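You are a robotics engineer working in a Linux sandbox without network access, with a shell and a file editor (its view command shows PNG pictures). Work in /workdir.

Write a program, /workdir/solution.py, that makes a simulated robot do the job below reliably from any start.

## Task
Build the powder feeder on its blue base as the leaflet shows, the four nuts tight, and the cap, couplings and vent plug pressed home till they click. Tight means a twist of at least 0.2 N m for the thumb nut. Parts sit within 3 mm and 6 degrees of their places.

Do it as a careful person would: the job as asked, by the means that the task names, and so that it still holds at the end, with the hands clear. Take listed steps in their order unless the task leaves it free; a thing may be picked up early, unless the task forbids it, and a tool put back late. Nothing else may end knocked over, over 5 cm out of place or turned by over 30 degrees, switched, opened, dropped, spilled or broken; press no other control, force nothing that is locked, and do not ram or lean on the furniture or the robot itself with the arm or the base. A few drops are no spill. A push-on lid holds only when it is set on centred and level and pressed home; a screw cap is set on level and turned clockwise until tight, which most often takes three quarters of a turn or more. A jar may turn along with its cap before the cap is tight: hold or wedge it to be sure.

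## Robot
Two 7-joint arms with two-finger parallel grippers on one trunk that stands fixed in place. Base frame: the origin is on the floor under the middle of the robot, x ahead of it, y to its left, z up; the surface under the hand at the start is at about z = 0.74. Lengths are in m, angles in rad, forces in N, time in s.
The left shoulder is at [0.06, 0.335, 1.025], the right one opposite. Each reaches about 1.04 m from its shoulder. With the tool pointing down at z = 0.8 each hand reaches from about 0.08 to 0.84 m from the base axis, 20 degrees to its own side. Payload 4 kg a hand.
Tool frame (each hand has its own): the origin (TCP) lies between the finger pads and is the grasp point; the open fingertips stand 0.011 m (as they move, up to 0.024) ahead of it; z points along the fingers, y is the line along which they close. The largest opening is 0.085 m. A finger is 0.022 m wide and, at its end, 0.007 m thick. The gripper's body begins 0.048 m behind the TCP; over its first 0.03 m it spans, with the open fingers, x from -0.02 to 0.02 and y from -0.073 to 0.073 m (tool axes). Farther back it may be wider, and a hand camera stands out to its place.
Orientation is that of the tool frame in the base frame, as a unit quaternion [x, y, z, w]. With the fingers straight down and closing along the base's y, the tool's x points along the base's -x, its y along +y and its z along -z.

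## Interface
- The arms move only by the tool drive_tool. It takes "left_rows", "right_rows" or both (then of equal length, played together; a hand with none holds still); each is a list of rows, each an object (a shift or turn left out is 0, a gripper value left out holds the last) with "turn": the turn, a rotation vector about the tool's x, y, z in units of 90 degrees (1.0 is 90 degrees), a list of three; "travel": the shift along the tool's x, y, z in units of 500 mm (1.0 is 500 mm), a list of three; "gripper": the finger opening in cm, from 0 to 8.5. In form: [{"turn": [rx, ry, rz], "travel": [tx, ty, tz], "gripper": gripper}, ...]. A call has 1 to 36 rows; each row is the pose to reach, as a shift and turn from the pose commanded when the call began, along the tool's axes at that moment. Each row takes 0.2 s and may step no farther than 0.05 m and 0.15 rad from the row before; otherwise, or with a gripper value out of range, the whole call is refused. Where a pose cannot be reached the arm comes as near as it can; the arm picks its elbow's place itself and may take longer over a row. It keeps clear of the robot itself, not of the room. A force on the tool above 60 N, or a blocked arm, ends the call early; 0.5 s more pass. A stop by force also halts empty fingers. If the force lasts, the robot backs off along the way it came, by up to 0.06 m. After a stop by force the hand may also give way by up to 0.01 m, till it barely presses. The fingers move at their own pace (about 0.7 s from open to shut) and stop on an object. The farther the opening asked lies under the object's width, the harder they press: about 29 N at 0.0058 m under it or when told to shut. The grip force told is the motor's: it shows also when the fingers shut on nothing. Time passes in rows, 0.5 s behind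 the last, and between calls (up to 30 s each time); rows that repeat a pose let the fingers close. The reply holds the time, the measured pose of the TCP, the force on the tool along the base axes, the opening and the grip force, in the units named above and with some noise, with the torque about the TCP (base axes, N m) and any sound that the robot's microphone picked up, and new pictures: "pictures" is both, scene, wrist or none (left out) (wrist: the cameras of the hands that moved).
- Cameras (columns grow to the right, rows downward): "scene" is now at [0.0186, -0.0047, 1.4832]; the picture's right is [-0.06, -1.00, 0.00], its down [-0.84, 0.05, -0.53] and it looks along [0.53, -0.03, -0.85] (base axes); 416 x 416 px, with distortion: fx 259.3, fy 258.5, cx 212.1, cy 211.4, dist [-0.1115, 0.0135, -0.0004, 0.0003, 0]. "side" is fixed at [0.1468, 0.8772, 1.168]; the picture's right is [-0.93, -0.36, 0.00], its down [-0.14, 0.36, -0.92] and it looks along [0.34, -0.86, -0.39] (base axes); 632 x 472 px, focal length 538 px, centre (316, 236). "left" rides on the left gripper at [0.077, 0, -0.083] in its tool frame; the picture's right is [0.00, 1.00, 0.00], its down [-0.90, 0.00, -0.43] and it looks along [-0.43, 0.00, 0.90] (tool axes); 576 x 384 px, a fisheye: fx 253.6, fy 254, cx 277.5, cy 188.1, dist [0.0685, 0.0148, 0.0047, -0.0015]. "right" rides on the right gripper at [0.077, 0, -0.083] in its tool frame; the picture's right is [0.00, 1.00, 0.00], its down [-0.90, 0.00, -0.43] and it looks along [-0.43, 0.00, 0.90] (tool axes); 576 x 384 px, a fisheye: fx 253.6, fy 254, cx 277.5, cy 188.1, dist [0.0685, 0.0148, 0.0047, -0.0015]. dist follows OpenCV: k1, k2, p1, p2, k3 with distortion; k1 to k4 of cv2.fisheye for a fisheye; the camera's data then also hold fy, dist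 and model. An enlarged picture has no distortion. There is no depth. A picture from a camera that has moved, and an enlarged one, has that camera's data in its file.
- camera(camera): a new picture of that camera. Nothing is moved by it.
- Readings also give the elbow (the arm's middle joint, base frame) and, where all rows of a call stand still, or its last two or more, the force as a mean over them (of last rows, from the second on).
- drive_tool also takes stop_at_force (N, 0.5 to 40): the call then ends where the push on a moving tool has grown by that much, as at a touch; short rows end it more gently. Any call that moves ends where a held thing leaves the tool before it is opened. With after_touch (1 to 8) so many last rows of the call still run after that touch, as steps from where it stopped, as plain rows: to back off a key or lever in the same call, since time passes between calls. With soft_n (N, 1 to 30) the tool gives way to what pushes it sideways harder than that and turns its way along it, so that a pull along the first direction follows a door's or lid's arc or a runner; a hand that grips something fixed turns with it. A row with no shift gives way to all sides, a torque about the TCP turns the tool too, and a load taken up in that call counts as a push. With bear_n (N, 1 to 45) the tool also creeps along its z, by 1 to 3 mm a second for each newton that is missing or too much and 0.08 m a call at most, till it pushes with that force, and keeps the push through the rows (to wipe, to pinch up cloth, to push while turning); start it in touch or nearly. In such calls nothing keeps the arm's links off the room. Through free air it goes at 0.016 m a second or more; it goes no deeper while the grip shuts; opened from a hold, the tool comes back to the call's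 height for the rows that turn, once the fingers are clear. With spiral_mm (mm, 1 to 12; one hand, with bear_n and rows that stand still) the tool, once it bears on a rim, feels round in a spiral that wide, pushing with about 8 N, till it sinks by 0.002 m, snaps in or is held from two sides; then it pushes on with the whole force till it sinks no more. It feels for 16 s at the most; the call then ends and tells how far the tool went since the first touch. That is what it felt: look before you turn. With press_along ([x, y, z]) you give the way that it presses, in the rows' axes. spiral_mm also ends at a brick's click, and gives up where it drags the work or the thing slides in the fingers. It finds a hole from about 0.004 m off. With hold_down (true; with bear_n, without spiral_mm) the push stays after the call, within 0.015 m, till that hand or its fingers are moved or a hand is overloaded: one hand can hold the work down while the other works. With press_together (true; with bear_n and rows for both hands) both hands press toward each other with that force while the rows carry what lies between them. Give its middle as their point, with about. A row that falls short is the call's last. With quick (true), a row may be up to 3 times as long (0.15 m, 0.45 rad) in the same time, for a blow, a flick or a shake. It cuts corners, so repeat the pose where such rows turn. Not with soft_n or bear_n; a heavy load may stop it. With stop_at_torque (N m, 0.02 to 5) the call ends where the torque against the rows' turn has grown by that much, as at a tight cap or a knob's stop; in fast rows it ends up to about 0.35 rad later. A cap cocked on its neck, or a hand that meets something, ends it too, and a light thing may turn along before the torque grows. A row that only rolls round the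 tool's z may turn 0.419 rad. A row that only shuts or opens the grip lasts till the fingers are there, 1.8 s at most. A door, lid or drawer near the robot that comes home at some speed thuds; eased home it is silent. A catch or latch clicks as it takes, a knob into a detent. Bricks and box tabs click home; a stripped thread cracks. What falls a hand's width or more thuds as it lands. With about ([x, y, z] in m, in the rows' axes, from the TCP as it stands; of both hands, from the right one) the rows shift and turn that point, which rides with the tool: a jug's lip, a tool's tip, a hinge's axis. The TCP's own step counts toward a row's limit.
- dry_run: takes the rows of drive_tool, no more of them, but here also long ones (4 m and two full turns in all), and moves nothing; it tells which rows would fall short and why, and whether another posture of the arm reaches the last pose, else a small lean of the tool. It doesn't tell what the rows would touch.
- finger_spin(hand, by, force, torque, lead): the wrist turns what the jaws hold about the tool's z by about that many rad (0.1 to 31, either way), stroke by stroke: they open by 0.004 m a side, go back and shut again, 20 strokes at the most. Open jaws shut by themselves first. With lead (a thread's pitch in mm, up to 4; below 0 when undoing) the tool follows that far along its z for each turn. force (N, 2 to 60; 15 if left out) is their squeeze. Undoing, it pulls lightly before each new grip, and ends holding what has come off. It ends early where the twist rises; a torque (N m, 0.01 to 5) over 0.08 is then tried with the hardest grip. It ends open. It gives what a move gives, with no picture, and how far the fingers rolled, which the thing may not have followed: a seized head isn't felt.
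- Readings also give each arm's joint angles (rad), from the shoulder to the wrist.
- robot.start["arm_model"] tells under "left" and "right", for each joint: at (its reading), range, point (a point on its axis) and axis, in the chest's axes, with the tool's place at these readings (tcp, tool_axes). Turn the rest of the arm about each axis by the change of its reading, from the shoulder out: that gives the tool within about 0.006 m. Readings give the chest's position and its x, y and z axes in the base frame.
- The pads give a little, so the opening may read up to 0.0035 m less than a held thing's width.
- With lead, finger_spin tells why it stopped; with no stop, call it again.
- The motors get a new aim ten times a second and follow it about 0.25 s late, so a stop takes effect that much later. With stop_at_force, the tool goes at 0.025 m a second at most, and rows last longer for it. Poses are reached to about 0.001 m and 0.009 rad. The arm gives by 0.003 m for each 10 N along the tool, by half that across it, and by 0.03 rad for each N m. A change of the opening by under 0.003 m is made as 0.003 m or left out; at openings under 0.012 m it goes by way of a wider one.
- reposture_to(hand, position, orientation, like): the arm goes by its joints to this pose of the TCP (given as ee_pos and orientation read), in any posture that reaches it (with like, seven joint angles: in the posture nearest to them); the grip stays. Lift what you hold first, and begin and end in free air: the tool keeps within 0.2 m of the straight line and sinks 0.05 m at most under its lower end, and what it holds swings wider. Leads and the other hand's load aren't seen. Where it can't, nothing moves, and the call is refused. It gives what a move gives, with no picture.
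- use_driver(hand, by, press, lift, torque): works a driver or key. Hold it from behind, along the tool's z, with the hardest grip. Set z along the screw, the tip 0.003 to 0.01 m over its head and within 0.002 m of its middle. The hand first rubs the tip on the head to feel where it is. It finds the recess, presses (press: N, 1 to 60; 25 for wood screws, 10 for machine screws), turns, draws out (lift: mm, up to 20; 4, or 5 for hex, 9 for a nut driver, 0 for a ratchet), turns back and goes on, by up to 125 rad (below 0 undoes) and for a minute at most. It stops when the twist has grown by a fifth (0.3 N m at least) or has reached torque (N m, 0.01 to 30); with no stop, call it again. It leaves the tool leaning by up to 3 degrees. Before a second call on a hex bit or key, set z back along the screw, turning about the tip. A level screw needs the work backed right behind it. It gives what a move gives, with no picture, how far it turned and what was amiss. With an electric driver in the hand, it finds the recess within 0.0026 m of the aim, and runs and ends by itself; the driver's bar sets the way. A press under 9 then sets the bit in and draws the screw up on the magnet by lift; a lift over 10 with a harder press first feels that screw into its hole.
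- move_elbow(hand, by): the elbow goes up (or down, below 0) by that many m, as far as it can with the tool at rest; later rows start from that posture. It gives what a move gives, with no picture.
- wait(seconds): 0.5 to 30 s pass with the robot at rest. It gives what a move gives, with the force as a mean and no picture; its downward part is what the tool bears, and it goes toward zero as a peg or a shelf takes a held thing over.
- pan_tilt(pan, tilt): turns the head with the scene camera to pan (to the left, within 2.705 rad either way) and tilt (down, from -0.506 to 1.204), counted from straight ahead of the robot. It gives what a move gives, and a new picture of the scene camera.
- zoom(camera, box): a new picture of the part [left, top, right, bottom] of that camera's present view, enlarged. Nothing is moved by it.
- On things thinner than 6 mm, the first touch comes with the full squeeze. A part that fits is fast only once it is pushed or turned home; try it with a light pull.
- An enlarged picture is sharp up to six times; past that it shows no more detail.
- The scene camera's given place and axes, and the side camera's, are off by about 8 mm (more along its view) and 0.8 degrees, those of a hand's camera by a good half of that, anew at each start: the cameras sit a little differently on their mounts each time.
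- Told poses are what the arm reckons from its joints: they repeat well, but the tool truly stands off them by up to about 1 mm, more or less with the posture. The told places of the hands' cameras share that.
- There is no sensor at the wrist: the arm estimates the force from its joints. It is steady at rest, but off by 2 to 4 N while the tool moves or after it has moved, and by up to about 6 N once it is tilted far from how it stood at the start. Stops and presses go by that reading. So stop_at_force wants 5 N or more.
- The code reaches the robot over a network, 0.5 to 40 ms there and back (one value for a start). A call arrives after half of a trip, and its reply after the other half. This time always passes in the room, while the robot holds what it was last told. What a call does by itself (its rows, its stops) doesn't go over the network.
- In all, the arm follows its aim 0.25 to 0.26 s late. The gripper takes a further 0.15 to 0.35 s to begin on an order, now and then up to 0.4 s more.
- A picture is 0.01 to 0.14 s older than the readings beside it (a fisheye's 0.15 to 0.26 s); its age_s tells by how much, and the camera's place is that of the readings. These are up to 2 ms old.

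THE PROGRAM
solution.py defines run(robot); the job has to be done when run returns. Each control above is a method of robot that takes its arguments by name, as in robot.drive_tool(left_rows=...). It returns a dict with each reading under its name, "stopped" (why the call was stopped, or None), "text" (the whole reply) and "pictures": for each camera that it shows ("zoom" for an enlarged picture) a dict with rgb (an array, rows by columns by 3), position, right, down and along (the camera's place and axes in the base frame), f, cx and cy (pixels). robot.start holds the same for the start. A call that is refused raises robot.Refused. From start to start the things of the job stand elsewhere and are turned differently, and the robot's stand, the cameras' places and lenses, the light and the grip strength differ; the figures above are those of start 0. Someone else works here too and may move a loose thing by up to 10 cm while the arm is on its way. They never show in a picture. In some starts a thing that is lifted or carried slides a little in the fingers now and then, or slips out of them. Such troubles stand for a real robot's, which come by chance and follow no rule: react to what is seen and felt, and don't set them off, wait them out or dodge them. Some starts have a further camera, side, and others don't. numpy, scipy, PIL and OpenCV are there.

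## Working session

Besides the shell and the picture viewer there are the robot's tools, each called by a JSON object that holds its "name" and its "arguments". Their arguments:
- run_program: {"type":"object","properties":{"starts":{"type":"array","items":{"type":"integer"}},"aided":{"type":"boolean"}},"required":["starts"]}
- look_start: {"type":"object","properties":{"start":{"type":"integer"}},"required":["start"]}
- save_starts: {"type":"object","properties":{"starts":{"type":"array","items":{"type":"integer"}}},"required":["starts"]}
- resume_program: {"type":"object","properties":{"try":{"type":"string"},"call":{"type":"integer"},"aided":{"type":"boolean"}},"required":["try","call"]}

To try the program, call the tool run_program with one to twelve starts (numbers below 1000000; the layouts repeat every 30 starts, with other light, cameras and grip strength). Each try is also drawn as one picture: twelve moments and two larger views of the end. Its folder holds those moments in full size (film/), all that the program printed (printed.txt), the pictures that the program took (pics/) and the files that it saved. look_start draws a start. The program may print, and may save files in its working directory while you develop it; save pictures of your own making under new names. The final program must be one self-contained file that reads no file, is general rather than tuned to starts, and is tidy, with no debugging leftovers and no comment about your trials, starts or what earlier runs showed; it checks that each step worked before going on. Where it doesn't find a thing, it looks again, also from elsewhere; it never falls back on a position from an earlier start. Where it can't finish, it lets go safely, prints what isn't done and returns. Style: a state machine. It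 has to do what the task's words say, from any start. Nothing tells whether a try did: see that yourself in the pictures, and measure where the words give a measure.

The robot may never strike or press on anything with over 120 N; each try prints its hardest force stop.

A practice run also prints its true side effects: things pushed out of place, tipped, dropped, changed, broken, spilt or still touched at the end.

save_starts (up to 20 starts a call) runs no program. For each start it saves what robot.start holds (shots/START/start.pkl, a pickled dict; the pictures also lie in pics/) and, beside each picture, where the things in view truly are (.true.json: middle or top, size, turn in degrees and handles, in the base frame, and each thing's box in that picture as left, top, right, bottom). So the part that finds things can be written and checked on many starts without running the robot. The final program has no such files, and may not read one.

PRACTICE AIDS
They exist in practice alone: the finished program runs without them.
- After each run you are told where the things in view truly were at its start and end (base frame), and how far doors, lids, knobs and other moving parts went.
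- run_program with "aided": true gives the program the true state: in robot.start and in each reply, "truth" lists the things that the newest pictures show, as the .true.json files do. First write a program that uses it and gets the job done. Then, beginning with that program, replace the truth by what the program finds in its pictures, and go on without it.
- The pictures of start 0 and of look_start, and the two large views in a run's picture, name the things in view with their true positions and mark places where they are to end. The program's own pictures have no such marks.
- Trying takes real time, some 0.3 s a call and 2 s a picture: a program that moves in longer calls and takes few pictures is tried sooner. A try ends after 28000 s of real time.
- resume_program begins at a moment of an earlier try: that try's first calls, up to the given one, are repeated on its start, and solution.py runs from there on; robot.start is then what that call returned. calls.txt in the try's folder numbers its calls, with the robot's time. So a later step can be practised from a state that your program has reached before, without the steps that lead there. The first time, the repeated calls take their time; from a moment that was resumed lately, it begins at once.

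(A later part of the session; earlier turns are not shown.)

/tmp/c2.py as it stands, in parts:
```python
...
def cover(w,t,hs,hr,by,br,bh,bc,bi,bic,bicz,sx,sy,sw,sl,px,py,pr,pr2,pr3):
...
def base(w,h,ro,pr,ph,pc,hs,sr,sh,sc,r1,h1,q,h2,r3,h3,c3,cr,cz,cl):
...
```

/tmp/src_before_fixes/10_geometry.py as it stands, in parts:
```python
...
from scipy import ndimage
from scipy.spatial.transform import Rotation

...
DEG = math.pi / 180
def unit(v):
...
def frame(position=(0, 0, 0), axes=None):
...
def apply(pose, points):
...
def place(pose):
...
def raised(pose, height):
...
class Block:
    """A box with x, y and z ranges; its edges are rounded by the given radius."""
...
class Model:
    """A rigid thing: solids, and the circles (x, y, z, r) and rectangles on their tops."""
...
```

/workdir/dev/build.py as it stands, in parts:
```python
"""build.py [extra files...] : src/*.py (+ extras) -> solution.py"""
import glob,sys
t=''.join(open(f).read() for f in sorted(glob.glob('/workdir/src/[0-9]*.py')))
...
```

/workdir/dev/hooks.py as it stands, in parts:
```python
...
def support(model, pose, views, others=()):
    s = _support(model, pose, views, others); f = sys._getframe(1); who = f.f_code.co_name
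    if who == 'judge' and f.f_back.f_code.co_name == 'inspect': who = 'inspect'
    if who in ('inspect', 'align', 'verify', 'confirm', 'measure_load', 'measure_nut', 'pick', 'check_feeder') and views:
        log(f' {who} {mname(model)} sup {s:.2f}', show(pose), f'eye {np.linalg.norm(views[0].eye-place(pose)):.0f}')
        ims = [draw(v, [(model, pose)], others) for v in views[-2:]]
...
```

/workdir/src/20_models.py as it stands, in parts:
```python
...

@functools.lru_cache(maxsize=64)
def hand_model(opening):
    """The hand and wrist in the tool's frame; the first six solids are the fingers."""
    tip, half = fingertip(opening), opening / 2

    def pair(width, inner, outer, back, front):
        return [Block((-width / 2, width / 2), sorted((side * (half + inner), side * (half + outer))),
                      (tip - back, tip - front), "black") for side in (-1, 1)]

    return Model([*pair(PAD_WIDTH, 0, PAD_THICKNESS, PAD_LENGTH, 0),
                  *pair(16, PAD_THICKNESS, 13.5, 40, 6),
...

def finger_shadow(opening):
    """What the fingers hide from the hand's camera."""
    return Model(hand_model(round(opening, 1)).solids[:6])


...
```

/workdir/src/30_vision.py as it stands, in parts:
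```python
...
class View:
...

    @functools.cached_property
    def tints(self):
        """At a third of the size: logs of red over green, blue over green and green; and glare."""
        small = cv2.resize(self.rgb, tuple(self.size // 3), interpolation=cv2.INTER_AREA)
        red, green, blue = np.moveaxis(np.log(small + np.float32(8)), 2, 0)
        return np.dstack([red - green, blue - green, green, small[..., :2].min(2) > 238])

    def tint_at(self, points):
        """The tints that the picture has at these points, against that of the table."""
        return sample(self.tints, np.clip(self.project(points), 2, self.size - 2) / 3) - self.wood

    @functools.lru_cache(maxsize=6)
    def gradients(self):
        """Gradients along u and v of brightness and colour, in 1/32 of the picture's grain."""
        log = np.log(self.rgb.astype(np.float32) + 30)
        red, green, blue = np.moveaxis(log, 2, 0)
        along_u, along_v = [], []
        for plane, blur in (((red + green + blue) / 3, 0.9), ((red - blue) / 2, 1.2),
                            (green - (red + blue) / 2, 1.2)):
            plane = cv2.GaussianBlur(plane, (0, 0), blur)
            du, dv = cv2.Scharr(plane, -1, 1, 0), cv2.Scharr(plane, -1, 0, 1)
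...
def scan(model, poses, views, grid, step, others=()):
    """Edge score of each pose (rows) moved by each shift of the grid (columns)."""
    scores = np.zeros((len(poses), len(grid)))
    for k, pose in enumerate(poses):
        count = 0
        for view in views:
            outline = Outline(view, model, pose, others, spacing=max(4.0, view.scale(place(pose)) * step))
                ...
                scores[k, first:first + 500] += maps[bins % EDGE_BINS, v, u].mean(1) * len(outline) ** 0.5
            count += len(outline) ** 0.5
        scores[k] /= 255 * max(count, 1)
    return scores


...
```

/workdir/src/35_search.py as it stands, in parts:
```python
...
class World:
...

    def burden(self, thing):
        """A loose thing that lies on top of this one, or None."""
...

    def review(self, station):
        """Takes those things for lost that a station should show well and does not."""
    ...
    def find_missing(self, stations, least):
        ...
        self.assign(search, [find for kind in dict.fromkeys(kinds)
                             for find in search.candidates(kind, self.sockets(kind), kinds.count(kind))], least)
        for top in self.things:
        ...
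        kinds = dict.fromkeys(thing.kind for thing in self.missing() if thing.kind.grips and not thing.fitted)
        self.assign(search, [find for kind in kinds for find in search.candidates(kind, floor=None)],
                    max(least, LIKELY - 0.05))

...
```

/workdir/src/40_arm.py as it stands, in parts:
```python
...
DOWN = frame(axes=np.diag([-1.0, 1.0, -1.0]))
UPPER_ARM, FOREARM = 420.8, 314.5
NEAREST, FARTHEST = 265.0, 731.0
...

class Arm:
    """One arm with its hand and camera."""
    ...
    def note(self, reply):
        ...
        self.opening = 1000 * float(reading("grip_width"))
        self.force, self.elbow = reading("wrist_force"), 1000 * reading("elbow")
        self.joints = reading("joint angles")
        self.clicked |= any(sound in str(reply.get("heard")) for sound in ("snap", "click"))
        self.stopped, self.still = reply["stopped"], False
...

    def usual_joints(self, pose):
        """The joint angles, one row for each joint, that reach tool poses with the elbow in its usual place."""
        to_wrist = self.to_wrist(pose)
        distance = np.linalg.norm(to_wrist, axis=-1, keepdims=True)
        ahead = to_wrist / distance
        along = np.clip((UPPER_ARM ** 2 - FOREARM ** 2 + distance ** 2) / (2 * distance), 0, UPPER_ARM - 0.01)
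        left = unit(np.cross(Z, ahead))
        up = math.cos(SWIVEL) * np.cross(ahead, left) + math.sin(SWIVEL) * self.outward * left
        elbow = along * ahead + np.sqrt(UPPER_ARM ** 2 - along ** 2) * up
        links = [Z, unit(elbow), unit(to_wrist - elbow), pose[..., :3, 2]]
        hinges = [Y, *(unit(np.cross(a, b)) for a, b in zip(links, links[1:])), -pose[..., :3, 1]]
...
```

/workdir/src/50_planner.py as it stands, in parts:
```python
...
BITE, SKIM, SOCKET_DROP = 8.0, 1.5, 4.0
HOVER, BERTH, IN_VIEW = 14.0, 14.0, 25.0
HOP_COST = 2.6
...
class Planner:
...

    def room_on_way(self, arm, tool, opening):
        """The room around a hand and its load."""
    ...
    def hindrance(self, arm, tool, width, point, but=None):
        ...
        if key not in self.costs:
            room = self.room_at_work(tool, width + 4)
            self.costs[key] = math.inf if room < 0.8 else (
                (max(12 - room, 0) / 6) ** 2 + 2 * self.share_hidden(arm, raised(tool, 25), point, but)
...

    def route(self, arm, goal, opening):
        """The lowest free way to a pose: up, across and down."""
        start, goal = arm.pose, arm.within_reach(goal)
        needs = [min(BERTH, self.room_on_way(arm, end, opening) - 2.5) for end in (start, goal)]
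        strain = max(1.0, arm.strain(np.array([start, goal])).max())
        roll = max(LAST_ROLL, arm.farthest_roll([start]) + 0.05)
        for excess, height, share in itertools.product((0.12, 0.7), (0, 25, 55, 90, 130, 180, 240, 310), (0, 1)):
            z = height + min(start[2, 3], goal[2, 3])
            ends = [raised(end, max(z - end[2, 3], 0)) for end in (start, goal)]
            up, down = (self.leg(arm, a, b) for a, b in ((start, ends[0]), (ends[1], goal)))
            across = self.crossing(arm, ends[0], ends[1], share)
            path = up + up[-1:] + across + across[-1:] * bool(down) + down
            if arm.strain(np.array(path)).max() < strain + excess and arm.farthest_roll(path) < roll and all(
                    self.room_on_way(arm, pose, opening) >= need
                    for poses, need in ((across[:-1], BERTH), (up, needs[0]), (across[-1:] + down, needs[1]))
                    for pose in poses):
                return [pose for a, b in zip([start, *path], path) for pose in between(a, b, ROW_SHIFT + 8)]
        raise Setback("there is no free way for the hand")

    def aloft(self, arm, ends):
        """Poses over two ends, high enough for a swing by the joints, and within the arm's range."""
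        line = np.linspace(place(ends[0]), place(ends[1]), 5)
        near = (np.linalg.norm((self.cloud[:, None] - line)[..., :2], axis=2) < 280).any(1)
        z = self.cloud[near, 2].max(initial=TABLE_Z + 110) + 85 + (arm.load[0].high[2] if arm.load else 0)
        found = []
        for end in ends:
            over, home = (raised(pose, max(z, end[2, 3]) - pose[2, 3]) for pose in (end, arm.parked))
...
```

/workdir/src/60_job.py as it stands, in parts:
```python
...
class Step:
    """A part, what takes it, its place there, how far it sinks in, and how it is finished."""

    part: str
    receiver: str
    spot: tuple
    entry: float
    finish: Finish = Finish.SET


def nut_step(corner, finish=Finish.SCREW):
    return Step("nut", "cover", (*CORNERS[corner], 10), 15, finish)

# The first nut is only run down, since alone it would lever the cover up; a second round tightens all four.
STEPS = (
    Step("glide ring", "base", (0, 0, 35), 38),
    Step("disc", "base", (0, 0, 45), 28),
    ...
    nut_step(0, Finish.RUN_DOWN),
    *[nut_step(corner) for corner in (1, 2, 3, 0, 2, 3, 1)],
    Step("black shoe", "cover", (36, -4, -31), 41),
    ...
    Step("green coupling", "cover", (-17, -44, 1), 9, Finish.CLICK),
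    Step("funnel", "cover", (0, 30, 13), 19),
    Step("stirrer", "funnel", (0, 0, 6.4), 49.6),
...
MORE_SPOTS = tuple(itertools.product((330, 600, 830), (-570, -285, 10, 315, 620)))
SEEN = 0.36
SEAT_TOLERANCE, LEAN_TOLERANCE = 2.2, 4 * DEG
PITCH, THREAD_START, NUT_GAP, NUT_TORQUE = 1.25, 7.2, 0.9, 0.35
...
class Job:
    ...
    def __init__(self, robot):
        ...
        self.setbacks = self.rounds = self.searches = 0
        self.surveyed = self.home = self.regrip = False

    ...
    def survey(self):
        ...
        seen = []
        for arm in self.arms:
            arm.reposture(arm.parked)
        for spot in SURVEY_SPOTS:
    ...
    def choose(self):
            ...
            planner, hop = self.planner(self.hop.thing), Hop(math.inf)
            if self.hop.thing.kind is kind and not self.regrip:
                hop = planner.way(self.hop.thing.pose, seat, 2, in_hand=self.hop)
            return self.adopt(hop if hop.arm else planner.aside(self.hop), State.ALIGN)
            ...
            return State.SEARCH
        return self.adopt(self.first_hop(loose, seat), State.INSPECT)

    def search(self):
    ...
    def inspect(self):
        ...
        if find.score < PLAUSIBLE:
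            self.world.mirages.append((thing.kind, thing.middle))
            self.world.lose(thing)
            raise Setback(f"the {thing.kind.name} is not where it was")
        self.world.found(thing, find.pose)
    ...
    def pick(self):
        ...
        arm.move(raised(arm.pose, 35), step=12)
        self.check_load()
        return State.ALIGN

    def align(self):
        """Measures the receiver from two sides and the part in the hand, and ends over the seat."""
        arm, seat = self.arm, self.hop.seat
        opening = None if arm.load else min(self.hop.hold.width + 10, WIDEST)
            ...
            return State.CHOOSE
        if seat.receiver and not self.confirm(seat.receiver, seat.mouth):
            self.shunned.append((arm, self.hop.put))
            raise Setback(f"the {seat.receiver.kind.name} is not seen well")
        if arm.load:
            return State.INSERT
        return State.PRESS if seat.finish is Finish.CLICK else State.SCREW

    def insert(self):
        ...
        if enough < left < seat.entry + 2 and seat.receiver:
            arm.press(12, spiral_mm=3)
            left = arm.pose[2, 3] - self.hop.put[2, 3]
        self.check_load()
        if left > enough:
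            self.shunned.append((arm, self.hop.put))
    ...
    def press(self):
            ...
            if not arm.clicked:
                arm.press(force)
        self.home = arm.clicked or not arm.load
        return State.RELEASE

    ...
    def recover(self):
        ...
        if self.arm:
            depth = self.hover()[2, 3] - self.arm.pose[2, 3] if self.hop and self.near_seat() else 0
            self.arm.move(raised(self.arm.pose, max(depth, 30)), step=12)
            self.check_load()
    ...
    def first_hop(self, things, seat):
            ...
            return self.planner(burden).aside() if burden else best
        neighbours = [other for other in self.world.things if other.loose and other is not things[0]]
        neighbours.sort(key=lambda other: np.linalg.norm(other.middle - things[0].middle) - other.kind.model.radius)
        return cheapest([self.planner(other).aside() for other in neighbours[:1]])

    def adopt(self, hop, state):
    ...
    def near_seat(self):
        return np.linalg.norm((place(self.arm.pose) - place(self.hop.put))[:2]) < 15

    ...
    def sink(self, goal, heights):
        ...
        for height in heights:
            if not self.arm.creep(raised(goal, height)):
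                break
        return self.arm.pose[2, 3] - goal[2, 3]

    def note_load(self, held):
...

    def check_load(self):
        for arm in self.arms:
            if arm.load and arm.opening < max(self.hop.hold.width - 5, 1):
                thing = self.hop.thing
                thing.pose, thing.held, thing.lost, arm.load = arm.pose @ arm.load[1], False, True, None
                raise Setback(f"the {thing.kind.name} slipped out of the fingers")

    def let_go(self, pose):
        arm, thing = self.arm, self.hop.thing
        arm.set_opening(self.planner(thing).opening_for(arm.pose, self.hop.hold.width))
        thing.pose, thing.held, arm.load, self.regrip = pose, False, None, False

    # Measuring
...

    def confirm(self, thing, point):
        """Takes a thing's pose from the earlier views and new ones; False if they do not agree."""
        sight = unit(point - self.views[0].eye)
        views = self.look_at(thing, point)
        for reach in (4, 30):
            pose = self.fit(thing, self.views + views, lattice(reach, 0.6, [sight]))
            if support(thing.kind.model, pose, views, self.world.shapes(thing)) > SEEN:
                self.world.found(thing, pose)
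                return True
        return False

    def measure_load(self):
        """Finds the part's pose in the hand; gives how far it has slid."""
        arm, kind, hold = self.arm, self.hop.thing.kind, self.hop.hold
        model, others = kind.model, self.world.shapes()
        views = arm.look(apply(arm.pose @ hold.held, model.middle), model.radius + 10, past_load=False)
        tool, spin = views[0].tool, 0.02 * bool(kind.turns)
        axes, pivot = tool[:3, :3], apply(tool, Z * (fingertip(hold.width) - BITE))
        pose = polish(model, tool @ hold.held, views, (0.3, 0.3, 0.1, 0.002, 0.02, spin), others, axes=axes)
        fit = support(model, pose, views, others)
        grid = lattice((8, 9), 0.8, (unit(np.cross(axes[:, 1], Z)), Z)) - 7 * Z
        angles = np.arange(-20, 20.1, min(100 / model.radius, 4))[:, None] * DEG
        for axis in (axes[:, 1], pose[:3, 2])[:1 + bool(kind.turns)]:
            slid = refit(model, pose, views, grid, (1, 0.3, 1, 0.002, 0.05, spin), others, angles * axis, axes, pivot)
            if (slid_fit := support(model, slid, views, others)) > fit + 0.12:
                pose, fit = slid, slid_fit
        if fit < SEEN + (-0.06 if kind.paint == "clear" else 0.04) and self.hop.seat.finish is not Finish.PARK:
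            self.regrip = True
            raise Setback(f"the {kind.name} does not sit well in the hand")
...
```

```bash
cd /workdir; python - <<'E'
import glob,re,numpy as np
for d in sorted(glob.glob('runs/019_start*')):
    part='';st=''
    for l in open(d+'/log.txt'):
        m=re.match(r'\d+ \S+ ([A-Z_]+) (.*) cpu',l)
        if m: st,part=m[1],m[2]
        m=re.match(r'(\d+) \S+  load \[(.*)\] \[(.*)\]',l)
        if m and st!='PICK':
            a,b=np.array(m[2].split(),float),np.array(m[3].split(),float)
            if np.abs(a).max()>1.2 or np.abs(b).max()>2.5: print(d[-2:],m[1],st,part,a,b)
        if 'heard' in l: print(d[-2:],l.split()[0],st,part,'|',re.search('heard: [a-z, ]*',l)[0], re.search(r"bear_n': \d+",l)[0] if 'bear_n' in l else '')
E
```

```text
31 206 PRESS cap | heard: snap bear_n': 22
31 657 PRESS yellow coupling | heard: snap bear_n': 22
31 737 PRESS green coupling | heard: snap bear_n': 22
31 921 ALIGN vent plug [ 1.23  0.11 -1.76] [-0.01  0.58 -0.  ]
31 953 PRESS vent plug | heard: snap bear_n': 22
32 185 PRESS cap | heard: snap bear_n': 22
32 646 PRESS yellow coupling | heard: snap bear_n': 22
32 728 PRESS green coupling | heard: snap bear_n': 22
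32 925 PRESS vent plug | heard: snap  bear_n': 22
33 297 PRESS vent plug | heard: snap bear_n': 22
34 197 PRESS cap | heard: snap bear_n': 22
34 714 PRESS yellow coupling | heard: snap bear_n': 22
34 780 PRESS green coupling | heard: snap bear_n': 22
34 1017 PRESS vent plug | heard: snap  bear_n': 22
35 167 PRESS cap | heard: snap bear_n': 22
35 528 ALIGN white shoe [-2.114e+01  2.000e-02 -2.530e+00] [-1.000e-02 -2.012e+01  2.200e-01]
35 579 ALIGN white shoe [-0.94  0.04  2.73] [-0.03 -1.61  0.34]
35 654 PRESS yellow coupling | heard: snap bear_n': 22
35 713 PRESS green coupling | heard: snap bear_n': 22
35 863 INSPECT vent plug | heard: thud, thud, thud, thud 
36 157 ALIGN sight tube [-0.81  0.06 11.85] [-0.04 -1.29 -0.  ]
36 281 PRESS vent plug | heard: snap bear_n': 22
37 180 PRESS cap | heard: snap bear_n': 22
37 527 INSERT black shoe [1.22 0.03 2.53] [ 0.    1.89 -0.92]
37 689 PRESS yellow coupling | heard: snap bear_n': 22
37 752 PRESS green coupling | heard: snap bear_n': 22
37 988 PRESS vent plug | heard: snap bear_n': 22
38 130 INSERT glide ring [-2.11  0.1  12.16] [-0.   -4.85  0.  ]
41 193 PRESS cap | heard: snap bear_n': 22
41 659 PRESS yellow coupling | heard: snap bear_n': 22
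41 716 PRESS green coupling | heard: snap bear_n': 22
41 866 PICK vent plug | heard: thud, thud, thud 
42 384 PRESS vent plug | heard: snap bear_n': 22
44 167 PRESS cap | heard: snap bear_n': 22
44 630 PRESS yellow coupling | heard: snap bear_n': 22
44 690 PRESS green coupling | heard: snap bear_n': 22
44 890 PRESS vent plug | heard: snap bear_n': 22
```

```bash
cd /workdir
grep -h "left the tool" runs/01[789]_*/log.txt | sed -E "s/ F \[[^]]*\]//; s/ j \[[^]]*\]//; s/  */ /g" | cut -c1-150; python - <<'E'
import glob,re,numpy as np
v=[]
for d in sorted(glob.glob('/workdir/runs/019_start*')):
    for l in open(d+'/log.txt'):
        m=re.search(r'swivel (-?\d+) (-?\d+)',l)
        if m: v+= [int(m[1]),int(m[2])]
print(np.percentile(v,[0,.1,1,5,50,95,99,99.9,100]))
E
NOT='truth thumb' ALL=1 dev/lg.sh 19 37 "left the tool" 14 190
```

```text
92 118s drive r n3 [ 567.8 -210.3 835.2] w47.3 g0 stopped in row 3 (right hand): the held thing left the tool; the commanded pose is now the measured 
93 118s drive r n3 [ 567.1 -210.6 847. ] w0.0 g1 stopped in row 2 (right hand): the held thing left the tool; the commanded pose is now the measured o
598 1434s drive l n22 [513.1 151.5 818.1] w0.0 g22 stopped in row 5 (left hand): the held thing left the tool; the commanded pose is now the measured 
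825 1769s drive l n3 [536.8 377. 831.1] w37.7 g1 stopped in row 3 (left hand): the held thing left the tool; the commanded pose is now the measured on
128 164s drive r n14 {'stop_at_force': 10.0} [584.8 -54.1 812.4] w31.9 g0 stopped in row 10 (right hand): the held thing left the tool; the commanded 
132 167s drive r n5 [586.1 -56.3 863.8] w0.0 g26 stopped in row 5 (right hand): the held thing left the tool; the commanded pose is now the measured o
[-89.    -85.413 -22.    -14.      5.     44.     54.     91.652  99.   ]
598 1434s drive l n22 [513.1 151.5 818.1] F [ 0.8 2. -0.3] w0.0 g22 stopped in row 5 (left hand): the held thing left the tool; the commanded pose is now the measured one
598 1434s !!! SETBACK ALIGN yellow coupling the yellow coupling slipped out of the fingers
599 1435s drive l n3 [512.5 151.8 847.5] F [ 1.8 1.1 -1.6] w0.0 g23 
600 1438s drive l n9 [ 465.5 135.2 1050. ] F [ 1. -0.4 -1.5] w85.3 g0 
605 1439s found yellow coupling 0.75 [539.77 193.64 755.05] lean 180 yaw 180
605 1439s >> yellow coupling r PARK c10.4 hc1.6 w16 | d622 t45 s0.25 room 25 | d555 t-45 s0.19 room 10
606 1460s drive l n13 [ 421.2 599.2 1029.9] F [ 2. 0.1 -0.9] w85.3 g0 
607 1465s drive r n20 [586.9 6.1 840.6] F [-1.2 1.4 1.1] w30.4 g0 
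609 1466s inspect yellow coupling sup 0.82 [538.03 194.05 769.11] z-axis[0.15 0.43] yaw 99.0 eye 272
609 1466s inspect yellow coupling sup 0.81 [538.24 193.4 769.77] z-axis[0.08 0.65] yaw 123.0 eye 271
```

```bash
cd /workdir; cp -r src /tmp/src_019; cat > dev/ed.py <<'E'
import re
def sub(path, old, new):
    path='/workdir/src/'+path; s=open(path).read(); assert s.count(old)==1,(s.count(old),old); open(path,'w').write(s.replace(old,new))
def method(path,name,new,indent='    '):
    path='/workdir/src/'+path; s=open(path).read()
    m=list(re.finditer(rf'^{indent}def {name}\(.*?(?=^{indent}(def |@|# )|^\S|\Z)',s,re.S|re.M)); assert len(m)==1,(name,len(m)); m=m[0]
    tail=m[0][len(m[0].rstrip('\n')):]
    open(path,'w').write(s[:m.start()]+new.strip('\n')+tail+s[m.end():])
E
python - <<'E'
exec(open('/workdir/dev/ed.py').read())
# --- models
sub('20_models.py','''    """The hand and wrist in the tool's frame; the first six solids are the fingers."""''','''    """The hand and wrist in the tool's frame; the first seven solids are the gripper."""''')
sub('20_models.py','''def finger_shadow(opening):
    """What the fingers hide from the hand's camera."""
    return Model(hand_model(round(opening, 1)).solids[:6])
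''','''@functools.lru_cache(maxsize=64)
def swept_hand(narrow, wide):
    """The room that the hand takes while its fingers move between two openings."""
    between_fingers = Block((-PAD_WIDTH / 2, PAD_WIDTH / 2), (-wide / 2, wide / 2), (-44, fingertip(narrow)), "black")
    return Model([*hand_model(wide).solids, between_fingers])


def gripper(opening):
    return Model(hand_model(round(opening, 1)).solids[:7])
''')
import subprocess
subprocess.run("sed -i 's/finger_shadow/gripper/g' /workdir/src/*.py /workdir/dev/devlib.py /workdir/dev/t_plan.py",shell=True)
# --- scan
sub('30_vision.py','''    """Edge score of each pose (rows) moved by each shift of the grid (columns)."""
    scores = np.zeros((len(poses), len(grid)))
    for k, pose in enumerate(poses):
        count = 0
''','''    """Edge score of each pose (rows) moved by each shift of the grid (columns); longer outlines count more."""
    scores, counts = np.zeros((len(poses), len(grid))), np.zeros(len(poses))
    for k, pose in enumerate(poses):
''')
sub('30_vision.py','''            count += len(outline) ** 0.5
        scores[k] /= 255 * max(count, 1)
    return scores
''','''            counts[k] += len(outline) ** 0.5
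    return scores / (255 * counts.max(initial=1))
''')
# --- arm
sub('40_arm.py','UPPER_ARM, FOREARM = 420.8, 314.5','UPPER_ARM, FOREARM, ARM_RADIUS = 420.8, 314.5, 50.0')
sub('40_arm.py','''    def usual_joints(self, pose):
        """The joint angles, one row for each joint, that reach tool poses with the elbow in its usual place."""
        to_wrist = self.to_wrist(pose)
        distance = np.linalg.norm(to_wrist, axis=-1, keepdims=True)
        ahead = to_wrist / distance
        along = np.clip((UPPER_ARM ** 2 - FOREARM ** 2 + distance ** 2) / (2 * distance), 0, UPPER_ARM - 0.01)
        left = unit(np.cross(Z, ahead))
        up = math.cos(SWIVEL) * np.cross(ahead, left) + math.sin(SWIVEL) * self.outward * left
        elbow = along * ahead + np.sqrt(UPPER_ARM ** 2 - along ** 2) * up
''','''    def to_elbow(self, to_wrist, swivel):
        distance = np.linalg.norm(to_wrist, axis=-1, keepdims=True)
        ahead = to_wrist / distance
        along = np.clip((UPPER_ARM ** 2 - FOREARM ** 2 + distance ** 2) / (2 * distance), 0, UPPER_ARM - 0.01)
        left = unit(np.cross(Z, ahead))
        up = np.cos(swivel) * np.cross(ahead, left) + np.sin(swivel) * self.outward * left
        return along * ahead + np.sqrt(UPPER_ARM ** 2 - along ** 2) * up

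    def sweep(self, pose):
        """Points along the arm at a tool pose, for every place that the robot may pick for the elbow."""
        to_wrist = self.to_wrist(pose)
        elbows = self.to_elbow(to_wrist, np.arange(-96, 97, 12)[:, None] * DEG)
        return self.shoulder + np.vstack([*np.linspace(elbows / 2, elbows, 6), *np.linspace(elbows, to_wrist, 10)])

    def usual_joints(self, pose):
        """The joint angles, one row for each joint, that reach tool poses with the elbow in its usual place."""
        to_wrist = self.to_wrist(pose)
        elbow = self.to_elbow(to_wrist, SWIVEL)
''')
sub('40_arm.py','''        self.force, self.elbow = reading("wrist_force"), 1000 * reading("elbow")
        self.joints = reading("joint angles")
''','''        self.elbow, self.joints = 1000 * reading("elbow"), reading("joint angles")
''')
sub('10_geometry.py','from scipy.spatial.transform import Rotation','from scipy.spatial import KDTree\nfrom scipy.spatial.transform import Rotation')
# --- planner
sub('50_planner.py','HOVER, BERTH, IN_VIEW = 14.0, 14.0, 25.0','HOVER, BERTH, AMPLE, TALLEST_PART = 14.0, 14.0, 25.0, 73.0')
subprocess.run("sed -i 's/IN_VIEW/AMPLE/g' /workdir/src/50_planner.py",shell=True)
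method('50_planner.py','room_on_way','''
    @functools.cached_property
    def tall_points(self):
        return KDTree(self.cloud[self.cloud[:, 2] > TABLE_Z + TALLEST_PART])

    def room_for_arm(self, arm, tool):
        distances, _ = self.tall_points.query(arm.sweep(tool), distance_upper_bound=ARM_RADIUS + AMPLE)
        return min(distances.min() - ARM_RADIUS, AMPLE)

    def room_on_way(self, arm, tool, opening, floor=TABLE_Z):
        """The room around an arm, its hand and its load."""
        room = self.room_for_arm(arm, tool)
        hand = swept_hand(*sorted((round(opening), round(arm.opening))))
        for model, pose in [(hand, np.eye(4)), *([arm.load] if arm.load else [])]:
            corners = apply(tool @ pose, model.corners)
            near = self.cloud[self.cloud[:, 2] > corners[:, 2].min() - AMPLE]
            room = min(room, gap_to(model, tool @ pose, near), corners[:, 2].min() - floor,
                       self.world.extent[1][0] - corners[:, 0].max() + AMPLE)
        return room
''')
sub('50_planner.py','''            room = self.room_at_work(tool, width + 4)
''','''            room = min(self.room_at_work(tool, width + 4), 2 * (self.room_for_arm(arm, tool) - BERTH))
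''')
method('50_planner.py','route','''
    def route(self, arm, goal, opening):
        """The lowest free way to a pose: up, across and down. It keeps ample room where it can."""
        start, goal = arm.pose, arm.within_reach(goal)
        needs = [min(BERTH, self.room_on_way(arm, end, opening) - 2.5) for end in (start, goal)]
        strain = max(1.0, arm.strain(np.array([start, goal])).max())
        roll = max(LAST_ROLL, arm.farthest_roll([start]) + 0.05)
        far = np.linalg.norm((place(goal) - place(start))[:2]) > 200
        margins = (AMPLE, TABLE_Z + far * (TALLEST_PART - BERTH)), (BERTH, TABLE_Z)

        def free(first, poses, need, floor=TABLE_Z):
            return all(self.room_on_way(arm, pose, opening, floor) >= need for pose in stepped(first, poses, 14))

        for excess, (berth, floor), height, share in itertools.product(
                (0.12, 0.7), margins, (0, 25, 55, 90, 130, 180, 240, 310), (0, 1)):
            z = height + min(start[2, 3], goal[2, 3])
            ends = [arm.within_reach(raised(end, max(z - end[2, 3], 0))) for end in (start, goal)]
            up, down = (self.leg(arm, a, b) for a, b in ((start, ends[0]), (ends[1], goal)))
            across = self.crossing(arm, ends[0], ends[1], share)
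            path = up + up[-1:] + across + across[-1:] * bool(down) + down
            if (arm.strain(np.array(path)).max() < strain + excess and arm.farthest_roll(path) < roll
                    and free(ends[0], across, berth, floor) and free(start, up, needs[0])
                    and free(ends[1], down, needs[1])):
                return stepped(start, path, ROW_SHIFT + 8)
        raise Setback("there is no free way for the hand")
''')
sub('40_arm.py','''class Arm:''','''def stepped(start, path, step):
    """A path with poses filled in, so that no shift is longer than a step."""
    return [pose for a, b in zip([start, *path], path) for pose in between(a, b, step)]


class Arm:''')
E
grep -n "def route" -B3 -A3 src/50_planner.py; grep -n "def room_for_arm" -B8 -A3 src/50_planner.py
```

```text
303-            raise Setback("there is no place to look from")
304-        return best
305-
306:    def route(self, arm, goal, opening):
307-        """The lowest free way to a pose: up, across and down. It keeps ample room where it can."""
308-        start, goal = arm.pose, arm.within_reach(goal)
309-        needs = [min(BERTH, self.room_on_way(arm, end, opening) - 2.5) for end in (start, goal)]
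154-        beside = self.cloud[self.cloud[:, 2] > corners[:, 2].min() - 0.5]
155-        return min(gap_to(hand, tool, beside), corners[hand.corners[:, 2] < -40, 2].min() - TABLE_Z - 2,
156-                   self.world.extent[1][0] - corners[:, 0].max())
157-
158-    @functools.cached_property
159-    def tall_points(self):
160-        return KDTree(self.cloud[self.cloud[:, 2] > TABLE_Z + TALLEST_PART])
161-
162:    def room_for_arm(self, arm, tool):
163-        distances, _ = self.tall_points.query(arm.sweep(tool), distance_upper_bound=ARM_RADIUS + AMPLE)
164-        return min(distances.min() - ARM_RADIUS, AMPLE)
165-
```

```bash
cd /workdir; python - <<'E'
exec(open('/workdir/dev/ed.py').read())
J='60_job.py'
sub('50_planner.py','(BERTH, TABLE_Z)\n','(BERTH - 3, TABLE_Z)\n')
sub(J,'''    """A part, what takes it, its place there, how far it sinks in, and how it is finished."""
''','''    """A part, what takes it, its place there, how far it sinks in, and how it is finished.

    A step that only gets its part ready ends when one more hop would put the part in its place.
    """
''')
sub(J,'''    finish: Finish = Finish.SET

''','''    finish: Finish = Finish.SET
    only_ready: bool = False

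''')
sub(J,'''a second round tightens all four.
''','''a second round tightens all four.
# The vent plug is stood up while the feeder is still low, since that brings the forearm down near it.
''')
sub(J,'(1, 2, 3, 0, 2, 3, 1)]','(1, 2, 3, 0, 2, 3, 1, 0)]')
sub(J,'''    Step("funnel", "cover"''','''    Step("vent plug", "cover", (0, 30, 128), 9, Finish.CLICK, only_ready=True),
    Step("funnel", "cover"''')
sub(J,'self.surveyed = self.home = self.regrip = False','self.surveyed = self.home = self.regrip = self.fell_on_seat = False')
sub(J,'''            if self.hop.thing.kind is kind and not self.regrip:
''','''            if self.hop.thing.kind is kind and not (self.regrip or step.only_ready):
''')
sub(J,'''        return self.adopt(self.first_hop(loose, seat), State.INSPECT)
''','''        hop = self.first_hop(loose, seat)
        return self.next_step() if step.only_ready and hop.arm and hop.seat.finish is step.finish \\
            else self.adopt(hop, State.INSPECT)
''')
sub(J,'''        return self.next_step() if step.only_ready and hop.arm and hop.seat.finish is step.finish \\
            else self.adopt(hop, State.INSPECT)
''','''        if step.only_ready and hop.arm and hop.seat.finish is step.finish:
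            return self.next_step()
        return self.adopt(hop, State.INSPECT)
''')
sub(J,'''        if seat.receiver and not self.confirm(seat.receiver, seat.mouth):
            self.shunned.append((arm, self.hop.put))
            raise Setback(f"the {seat.receiver.kind.name} is not seen well")
''','''        if seat.receiver and not self.confirm(seat.receiver, seat.mouth):
            self.travel(arm, frame(-PEEK * unit(arm.pose[:3, 0] * [1, 1, 0])) @ raised(self.hover(), 5))
            if not self.confirm(seat.receiver, seat.mouth):
                self.shunned.append((arm, self.hop.put))
                raise Setback(f"the {seat.receiver.kind.name} is not seen well")
            self.travel(arm, self.hover())
''')
sub(J,'''        """Measures the receiver from two sides and the part in the hand, and ends over the seat."""
''','''        """Measures the part in the hand and, from two sides, the receiver; ends over the seat.

        Where the part hides the receiver, the hand draws back to look past it.
        """
''')
sub(J,'SEEN = 0.36\n','SEEN, FEWEST_POINTS, PEEK = 0.36, 120, 42.0\n')
sub(J,'''            arm.press(12, spiral_mm=3)
            left = arm.pose[2, 3] - self.hop.put[2, 3]
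        self.check_load()
''','''            arm.press(12, spiral_mm=3)
            self.check_load()
            left = arm.pose[2, 3] - self.hop.put[2, 3]
''')
sub(J,'''                arm.press(force)
''','''                arm.press(force)
                self.check_load()
''')
sub(J,'''            if not self.arm.creep(raised(goal, height)):
                break
''','''            if not self.arm.creep(raised(goal, height)):
                break
        self.check_load()
''')
sub(J,'''            self.check_load()
        if self.setbacks >= SETBACKS_PER_STEP:
''','''            self.check_load()
        if self.fell_on_seat:
            self.fell_on_seat, self.home = False, self.arm.clicked
            return State.VERIFY
        if self.setbacks >= SETBACKS_PER_STEP:
''')
method(J,'check_load','''
    def check_load(self):
        """Notices a part that has slipped out, and opens the fingers before they shut on something else."""
        arm, hop = self.arm, self.hop
        if arm and arm.load and (arm.opening < max(hop.hold.width - 5, 1) or "left the tool" in (arm.stopped or "")):
            thing, over_seat = hop.thing, self.near_seat()
            thing.pose = hop.seat.pose if over_seat else arm.pose @ arm.load[1]
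            thing.held, thing.lost, arm.load = False, True, None
            self.fell_on_seat = over_seat and hop.seat.finish in (Finish.SET, Finish.CLICK)
            arm.set_opening(hop.hold.width + 3)
            raise Setback(f"the {thing.kind.name} slipped out of the fingers")
''')
sub(J,'''        for arm in self.arms:
            if arm.load and arm''' if False else '''    def check_load(self):
        """Notices a part that has slipped out, and opens the fingers before they shut on something else."""
        arm, hop = self.arm, self.hop
        if arm and arm.load and (arm.opening < max(hop.hold.width - 5, 1) or "left the tool" in (arm.stopped or "")):
''','''    def check_load(self):
        """Notices a part that has slipped out, and opens the fingers before they shut on something else."""
        if not self.holding():
            return
        hop, arm = self.hop, self.hop.arm
        if arm.opening < max(hop.hold.width - 5, 1) or "left the tool" in (arm.stopped or ""):
''')
sub(J,'''        return np.linalg.norm((place(self.arm.pose) - place(self.hop.put))[:2]) < 15''','''        return np.linalg.norm((place(self.hop.arm.pose) - place(self.hop.put))[:2]) < 15''')
sub(J,'''            depth = self.hover()[2, 3] - self.arm.pose[2, 3] if self.hop and self.near_seat() else 0
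''','''            at_seat = self.hop and self.hop.arm is self.arm and self.near_seat()
            depth = self.hover()[2, 3] - self.arm.pose[2, 3] if at_seat else 0
''')
method(J,'confirm','''
    def confirm(self, thing, point):
        """Takes a thing's pose from the earlier views and new ones; False if they do not agree."""
        model, others = thing.kind.model, self.world.shapes(thing)
        sight, views = unit(point - self.views[0].eye), self.look_at(thing, point)
        if sum(len(Outline(view, model, thing.pose, others)) for view in views) < FEWEST_POINTS:
            return False
        axes = views[-1].pose[:3, :3]
        for reach in (4, 30):
            pose = self.fit(thing, self.views + views, lattice(reach, 0.6, [sight]))
            fit = support(model, pose, views, others)
            if fit < LIKELY:
                nudged = refit(model, pose, views, lattice(1.6, 0.4, axes.T[:2]), (1, 1, 0, 0, 0, 0), others, axes=axes)
                if (nudged_fit := support(model, nudged, views, others)) > fit + 0.1:
                    pose, fit = nudged, nudged_fit
            if fit > SEEN:
                self.world.found(thing, pose)
                return True
        return False
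''')
sub(J,'''        fit = support(model, pose, views, others)
        grid = lattice((8, 9)''','''        grid = lattice((8, 9)''')
sub(J,'''        for axis in (axes[:, 1], pose[:3, 2])[:1 + bool(kind.turns)]:
''','''
        def evidence(guess):
            return support(model, guess, views, others) * len(Outline(views[0], model, guess, others)) ** 0.5

        for axis in (axes[:, 1], pose[:3, 2])[:1 + bool(kind.turns)]:
''')
sub(J,'''            if (slid_fit := support(model, slid, views, others)) > fit + 0.12:
                pose, fit = slid, slid_fit
        if fit < SEEN + (-0.06 if kind.paint == "clear" else 0.04) and self.hop.seat.finish is not Finish.PARK:
''','''            pose = slid if evidence(slid) > 1.2 * evidence(pose) else pose
        least = SEEN + (-0.06 if kind.paint == "clear" else 0.04)
        if self.hop.seat.finish is not Finish.PARK and support(model, pose, views, others) < least:
''')
sub(J,'''        neighbours = [other for other in self.world.things if other.loose and other is not things[0]]
        neighbours.sort(key=lambda other: np.linalg.norm(other.middle - things[0].middle) - other.kind.model.radius)
        return cheapest([self.planner(other).aside() for other in neighbours[:1]])
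''','''        gaps = {other: np.linalg.norm(other.middle - things[0].middle) - other.kind.model.radius
                for other in self.world.things if other.loose and other is not things[0]}
        neighbours = sorted((other for other in gaps if gaps[other] < 90), key=gaps.get)
        if not neighbours and not self.shunned:
            self.world.doubt(things[0])
        return cheapest([self.planner(other).aside() for other in neighbours[:1]])
''')
sub(J,'''            self.world.mirages.append((thing.kind, thing.middle))
            self.world.lose(thing)
''','''            self.world.doubt(thing)
''')
S='35_search.py'
sub(S,'''    def burden(self''','''    def doubt(self, thing):
        """Takes a thing for lost, and asks for more proof before finding it in the same place again."""
        self.mirages.append((thing.kind, thing.middle))
        self.lose(thing)

    def burden(self''')
sub(S,'''    def review(self, station):''','''    def likely_places(self, kind):
        return self.sockets(kind) + [thing.pose for thing in self.missing()
                                     if thing.kind is kind and thing.pose is not None]

    def review(self, station):''')
sub(S,'search.candidates(kind, self.sockets(kind), kinds.count(kind))','search.candidates(kind, self.likely_places(kind), kinds.count(kind))')
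sub(S,'''for find in search.candidates(kind, floor=None)],
                    max(least, LIKELY - 0.05))''','''for find in search.candidates(kind, floor=None)], least + 0.1)''')
E
sed -n '/def find_missing/,/def find_beneath/p' src/35_search.py
```

```text
    def find_missing(self, stations, least):
        """Looks for the large things in turn, for the small ones together, and last for those in a pile."""
        search = Search(stations, self.shapes(), self.table)
        for thing in self.missing():
            if thing.kind.model.radius > 45:
                floor = thing.pose[2, 3] if thing is self.cover and thing.fitted else TABLE_Z
                self.assign(search, search.candidates(thing.kind, floor=floor), least)
        kinds = [thing.kind for thing in self.missing() if thing.kind.model.radius <= 45]
        self.assign(search, [find for kind in dict.fromkeys(kinds)
                             for find in search.candidates(kind, self.likely_places(kind), kinds.count(kind))], least)
        for top in self.things:
            if top.loose and not top.upright:
                self.find_beneath(top, search, least)
        kinds = dict.fromkeys(thing.kind for thing in self.missing() if thing.kind.grips and not thing.fitted)
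        self.assign(search, [find for kind in kinds for find in search.candidates(kind, floor=None)], least + 0.1)

    def find_beneath(self, top, search, least):
```

```bash
cd /workdir; python - <<'E'
exec(open('/workdir/dev/ed.py').read())
J='60_job.py'
method(J,'check_load','''
    def check_load(self):
        """Notices a part that has slipped out, and opens the fingers before they shut on something else."""
        hop = self.hop
        if not self.holding() or hop.arm.opening > max(hop.hold.width - 5, 1):
            return
        arm, thing, over_seat = hop.arm, hop.thing, self.near_seat()
        thing.pose = arm.pose @ arm.load[1]
        thing.pose = hop.seat.pose if over_seat else raised(thing.pose, TABLE_Z - thing.heights[0])
        self.fell_on_seat = over_seat and hop.seat.finish in (Finish.SET, Finish.CLICK)
        thing.held, thing.lost, arm.load = False, not self.fell_on_seat, None
        arm.set_opening(hop.hold.width + 3)
        raise Setback(f"the {thing.kind.name} slipped out of the fingers")
''')
s=open('/workdir/dev/hooks.py').read()
s=s.replace("""f'eye {np.linalg.norm(views[0].eye-place(pose)):.0f}')""","""f'eye {np.linalg.norm(views[0].eye-place(pose)):.0f} pts', sum(len(Outline(v, model, pose, others)) for v in views))""")
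s=s.replace("""    if who == 'judge'""","""    if who == 'evidence': return s
    if who == 'judge'""")
open('/workdir/dev/hooks.py','w').write(s)
E
ls dev/worlds; (timeout 560 python dev/t_plan.py q 4 1 2 3 5 6 7 8 9 10 11 12 > /tmp/p1.txt 2>&1 &) ; timeout 560 python dev/t_plan.py q 13 14 15 16 17 18 19 20 21 22 23 25 > /tmp/p2.txt 2>&1; cat /tmp/p1.txt /tmp/p2.txt
```

```text
1.jpg
1.pkl
10.jpg
10.pkl
11.jpg
11.pkl
12.jpg
12.pkl
13.jpg
13.pkl
14.jpg
14.pkl
15.jpg
15.pkl
16.jpg
16.pkl
17.jpg
17.pkl
18.jpg
18.pkl
19.jpg
19.pkl
2.jpg
2.pkl
20.jpg
20.pkl
21.jpg
21.pkl
22.jpg
22.pkl
23.jpg
23.pkl
25.jpg
25.pkl
3.jpg
3.pkl
4.jpg
4.pkl
5.jpg
5.pkl
6.jpg
6.pkl
7.jpg
7.pkl
8.jpg
8.pkl
9.jpg
9.pkl
== 4
  black shoe      r PARK         c9.6 hc2.0 w58 | d600 t0 s0.00 room 7 | d539 t0 s0.10 room 25
  vent plug       r PARK         c7.5 hc0.0 w18 | d409 t-10 s0.28 room 25 | d568 t-10 s0.00 room 15
The feeder is built.
   hops 32 cpu 125 sim 894
== 1
  yellow coupling r PARK         c9.9 hc2.0 w31 | d558 t0 s0.00 room 14 | d483 t0 s0.33 room 14
  vent plug       r PARK         c8.0 hc0.1 w18 | d386 t-18 s0.13 room 25 | d590 t-18 s0.00 room 25
The feeder is built.
   hops 29 cpu 100 sim 836
== 2
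  yellow coupling r PARK         c8.5 hc0.0 w16 | d633 t0 s0.00 room 9 | d500 t0 s0.25 room 23
  green coupling  r PARK         c8.1 hc0.1 w16 | d380 t-25 s0.05 room 25 | d592 t-25 s0.28 room 17
The feeder is built.
   hops 29 cpu 98 sim 781
== 3
  green coupling  r PARK         c8.3 hc0.1 w16 | d693 t18 s0.45 room 12 | d655 t18 s0.07 room 25
The feeder is built.
   hops 29 cpu 175 sim 831
== 13
  yellow coupling r PARK         c9.0 hc0.2 w16 | d361 t-30 s0.20 room 25 | d498 t-30 s0.00 room 12
  green coupling  r PARK    rack c7.1 hc0.8 w16 | d352 t-45 s0.62 room 10 | d532 t45 s0.65 room 25
  vent plug       l PARK    rack c6.7 hc1.3 w18 | d628 t-37 s0.53 room 6 | d643 t53 s0.28 room 25
The feeder is built.
   hops 28 cpu 75 sim 764
== 14
  nut             l SCREW        c7.2 hc0.0 w28 | d728 t0 s0.96 room 12 | d728 t0 s0.96 room 12
  nut             l SCREW        c7.1 hc0.0 w28 | d728 t0 s0.96 room 12 | d728 t0 s0.96 room 12
  yellow coupling r PARK         c8.5 hc0.0 w16 | d648 t10 s0.00 room 25 | d672 t10 s0.16 room 16
  green coupling  l PARK    rack c6.6 hc0.2 w16 | d690 t-25 s0.41 room 25 | d681 t65 s0.55 room 25
The feeder is built.
   hops 28 cpu 77 sim 788
== 15
The feeder is built.
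   hops 28 cpu 68 sim 726
== 16
  yellow coupling r PARK    rack c8.0 hc0.2 w16 | d571 t-25 s0.77 room 10 | d679 t65 s0.64 room 25
The feeder is built.
   hops 27 cpu 63 sim 749
== 17
  yellow coupling r PARK         c8.9 hc0.0 w16 | d428 t-10 s0.21 room 18 | d668 t-10 s0.15 room 25
The feeder is built.
   hops 29 cpu 77 sim 792
== 18
  green coupling  r PARK         c8.1 hc0.1 w16 | d436 t-18 s0.00 room 25 | d559 t-18 s0.00 room 21
  vent plug       r PARK         c7.7 hc0.0 w18 | d506 t10 s0.42 room 15 | d618 t10 s0.05 room 25
The feeder is built.
   hops 30 cpu 145 sim 868
```

```bash
cd /workdir; cat > dev/subsets.py <<'E'
def prepare(job, start):
    if start == 41:
        job.steps = [s for s in STEPS if s.only_ready]
        survey = job.survey
        def first():
            r = survey(); job.world.base.fitted = False; job.world.cover.fitted = True; return r
        job.survey = first
        pick = job.pick
        def slow_pick():
            arm = job.arm; drive = arm.drive
            def slow(path, opening=None, **o):
                for p in stepped(arm.pose, path, 10):
                    if not drive([p], opening, pictures='wrist', **o): return False
                return True
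            arm.drive = slow
            try: return pick()
            finally: del arm.drive
        job.pick = slow_pick
E
python dev/build.py dev/spy.py dev/hooks.py dev/subsets.py; python -c "import ast;ast.parse(open('solution.py').read())"
```

```text
2574 lines
```

{"name": "run_program", "arguments": {"starts": [41], "aided": true}}

```text
start 41: the program ran to its end; ended at 185 s after 147 calls; force stops 0; side effects: none; picture: runs/020_start41/film.png
truly, at the start (base frame, m): feeder drive base middle [0.484, -0.057, 0.793], turned 101.0 degrees; glide ring middle [0.52, 0.344, 0.745], turned -74.0 degrees; metering disc middle [0.293, 0.259, 0.749], turned 32.0 degrees; chamber ring middle [0.544, 0.19, 0.766], turned -80.0 degrees; chamber cover middle [0.293, 0.073, 0.756], turned -92.0 degrees; white spreader shoe middle [0.628, -0.334, 0.767], turned -77.0 degrees; black suction shoe middle [0.544, -0.476, 0.767], turned -117.0 degrees; hopper funnel middle [0.31, -0.483, 0.768], turned -179.0 degrees; stirrer cone middle [0.262, -0.12, 0.776], turned 133.0 degrees; sight tube middle [0.364, 0.402, 0.768], turned -51.0 degrees; powder sieve middle [0.631, -0.196, 0.75], turned 167.0 degrees; hopper lid middle [0.715, -0.357, 0.75], turned 53.0 degrees; red hub cap middle [0.603, 0.077, 0.747], turned -89.0 degrees; thumb nut middle [0.303, -0.385, 0.747], turned -13.0 degrees; thumb nut middle [0.373, -0.33, 0.747], turned 143.0 degrees; thumb nut middle [0.335, -0.067, 0.747], turned 118.0 degrees
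truly, at the end (base frame, m): feeder drive base middle [0.484, -0.057, 0.793], turned 101.0 degrees; glide ring middle [0.52, 0.344, 0.745], turned -74.0 degrees; metering disc middle [0.293, 0.259, 0.749], turned 32.0 degrees; chamber ring middle [0.544, 0.19, 0.766], turned -80.0 degrees; chamber cover middle [0.293, 0.073, 0.756], turned -92.0 degrees; white spreader shoe middle [0.628, -0.334, 0.767], turned -77.0 degrees; black suction shoe middle [0.544, -0.476, 0.767], turned -117.0 degrees; hopper funnel middle [0.31, -0.483, 0.768], turned -179.0 degrees; stirrer cone middle [0.262, -0.12, 0.776], turned 133.0 degrees; sight tube middle [0.364, 0.402, 0.768], turned -51.0 degrees; powder sieve middle [0.631, -0.196, 0.75], turned 167.0 degrees; hopper lid middle [0.715, -0.357, 0.75], turned 53.0 degrees; red hub cap middle [0.603, 0.077, 0.747], turned -89.0 degrees; thumb nut middle [0.303, -0.385, 0.747], turned -13.0 degrees; thumb nut middle [0.373, -0.33, 0.747], turned 143.0 degrees; thumb nut middle [0.335, -0.067, 0.747], turned 118.0 degrees
The feeder is built.
```

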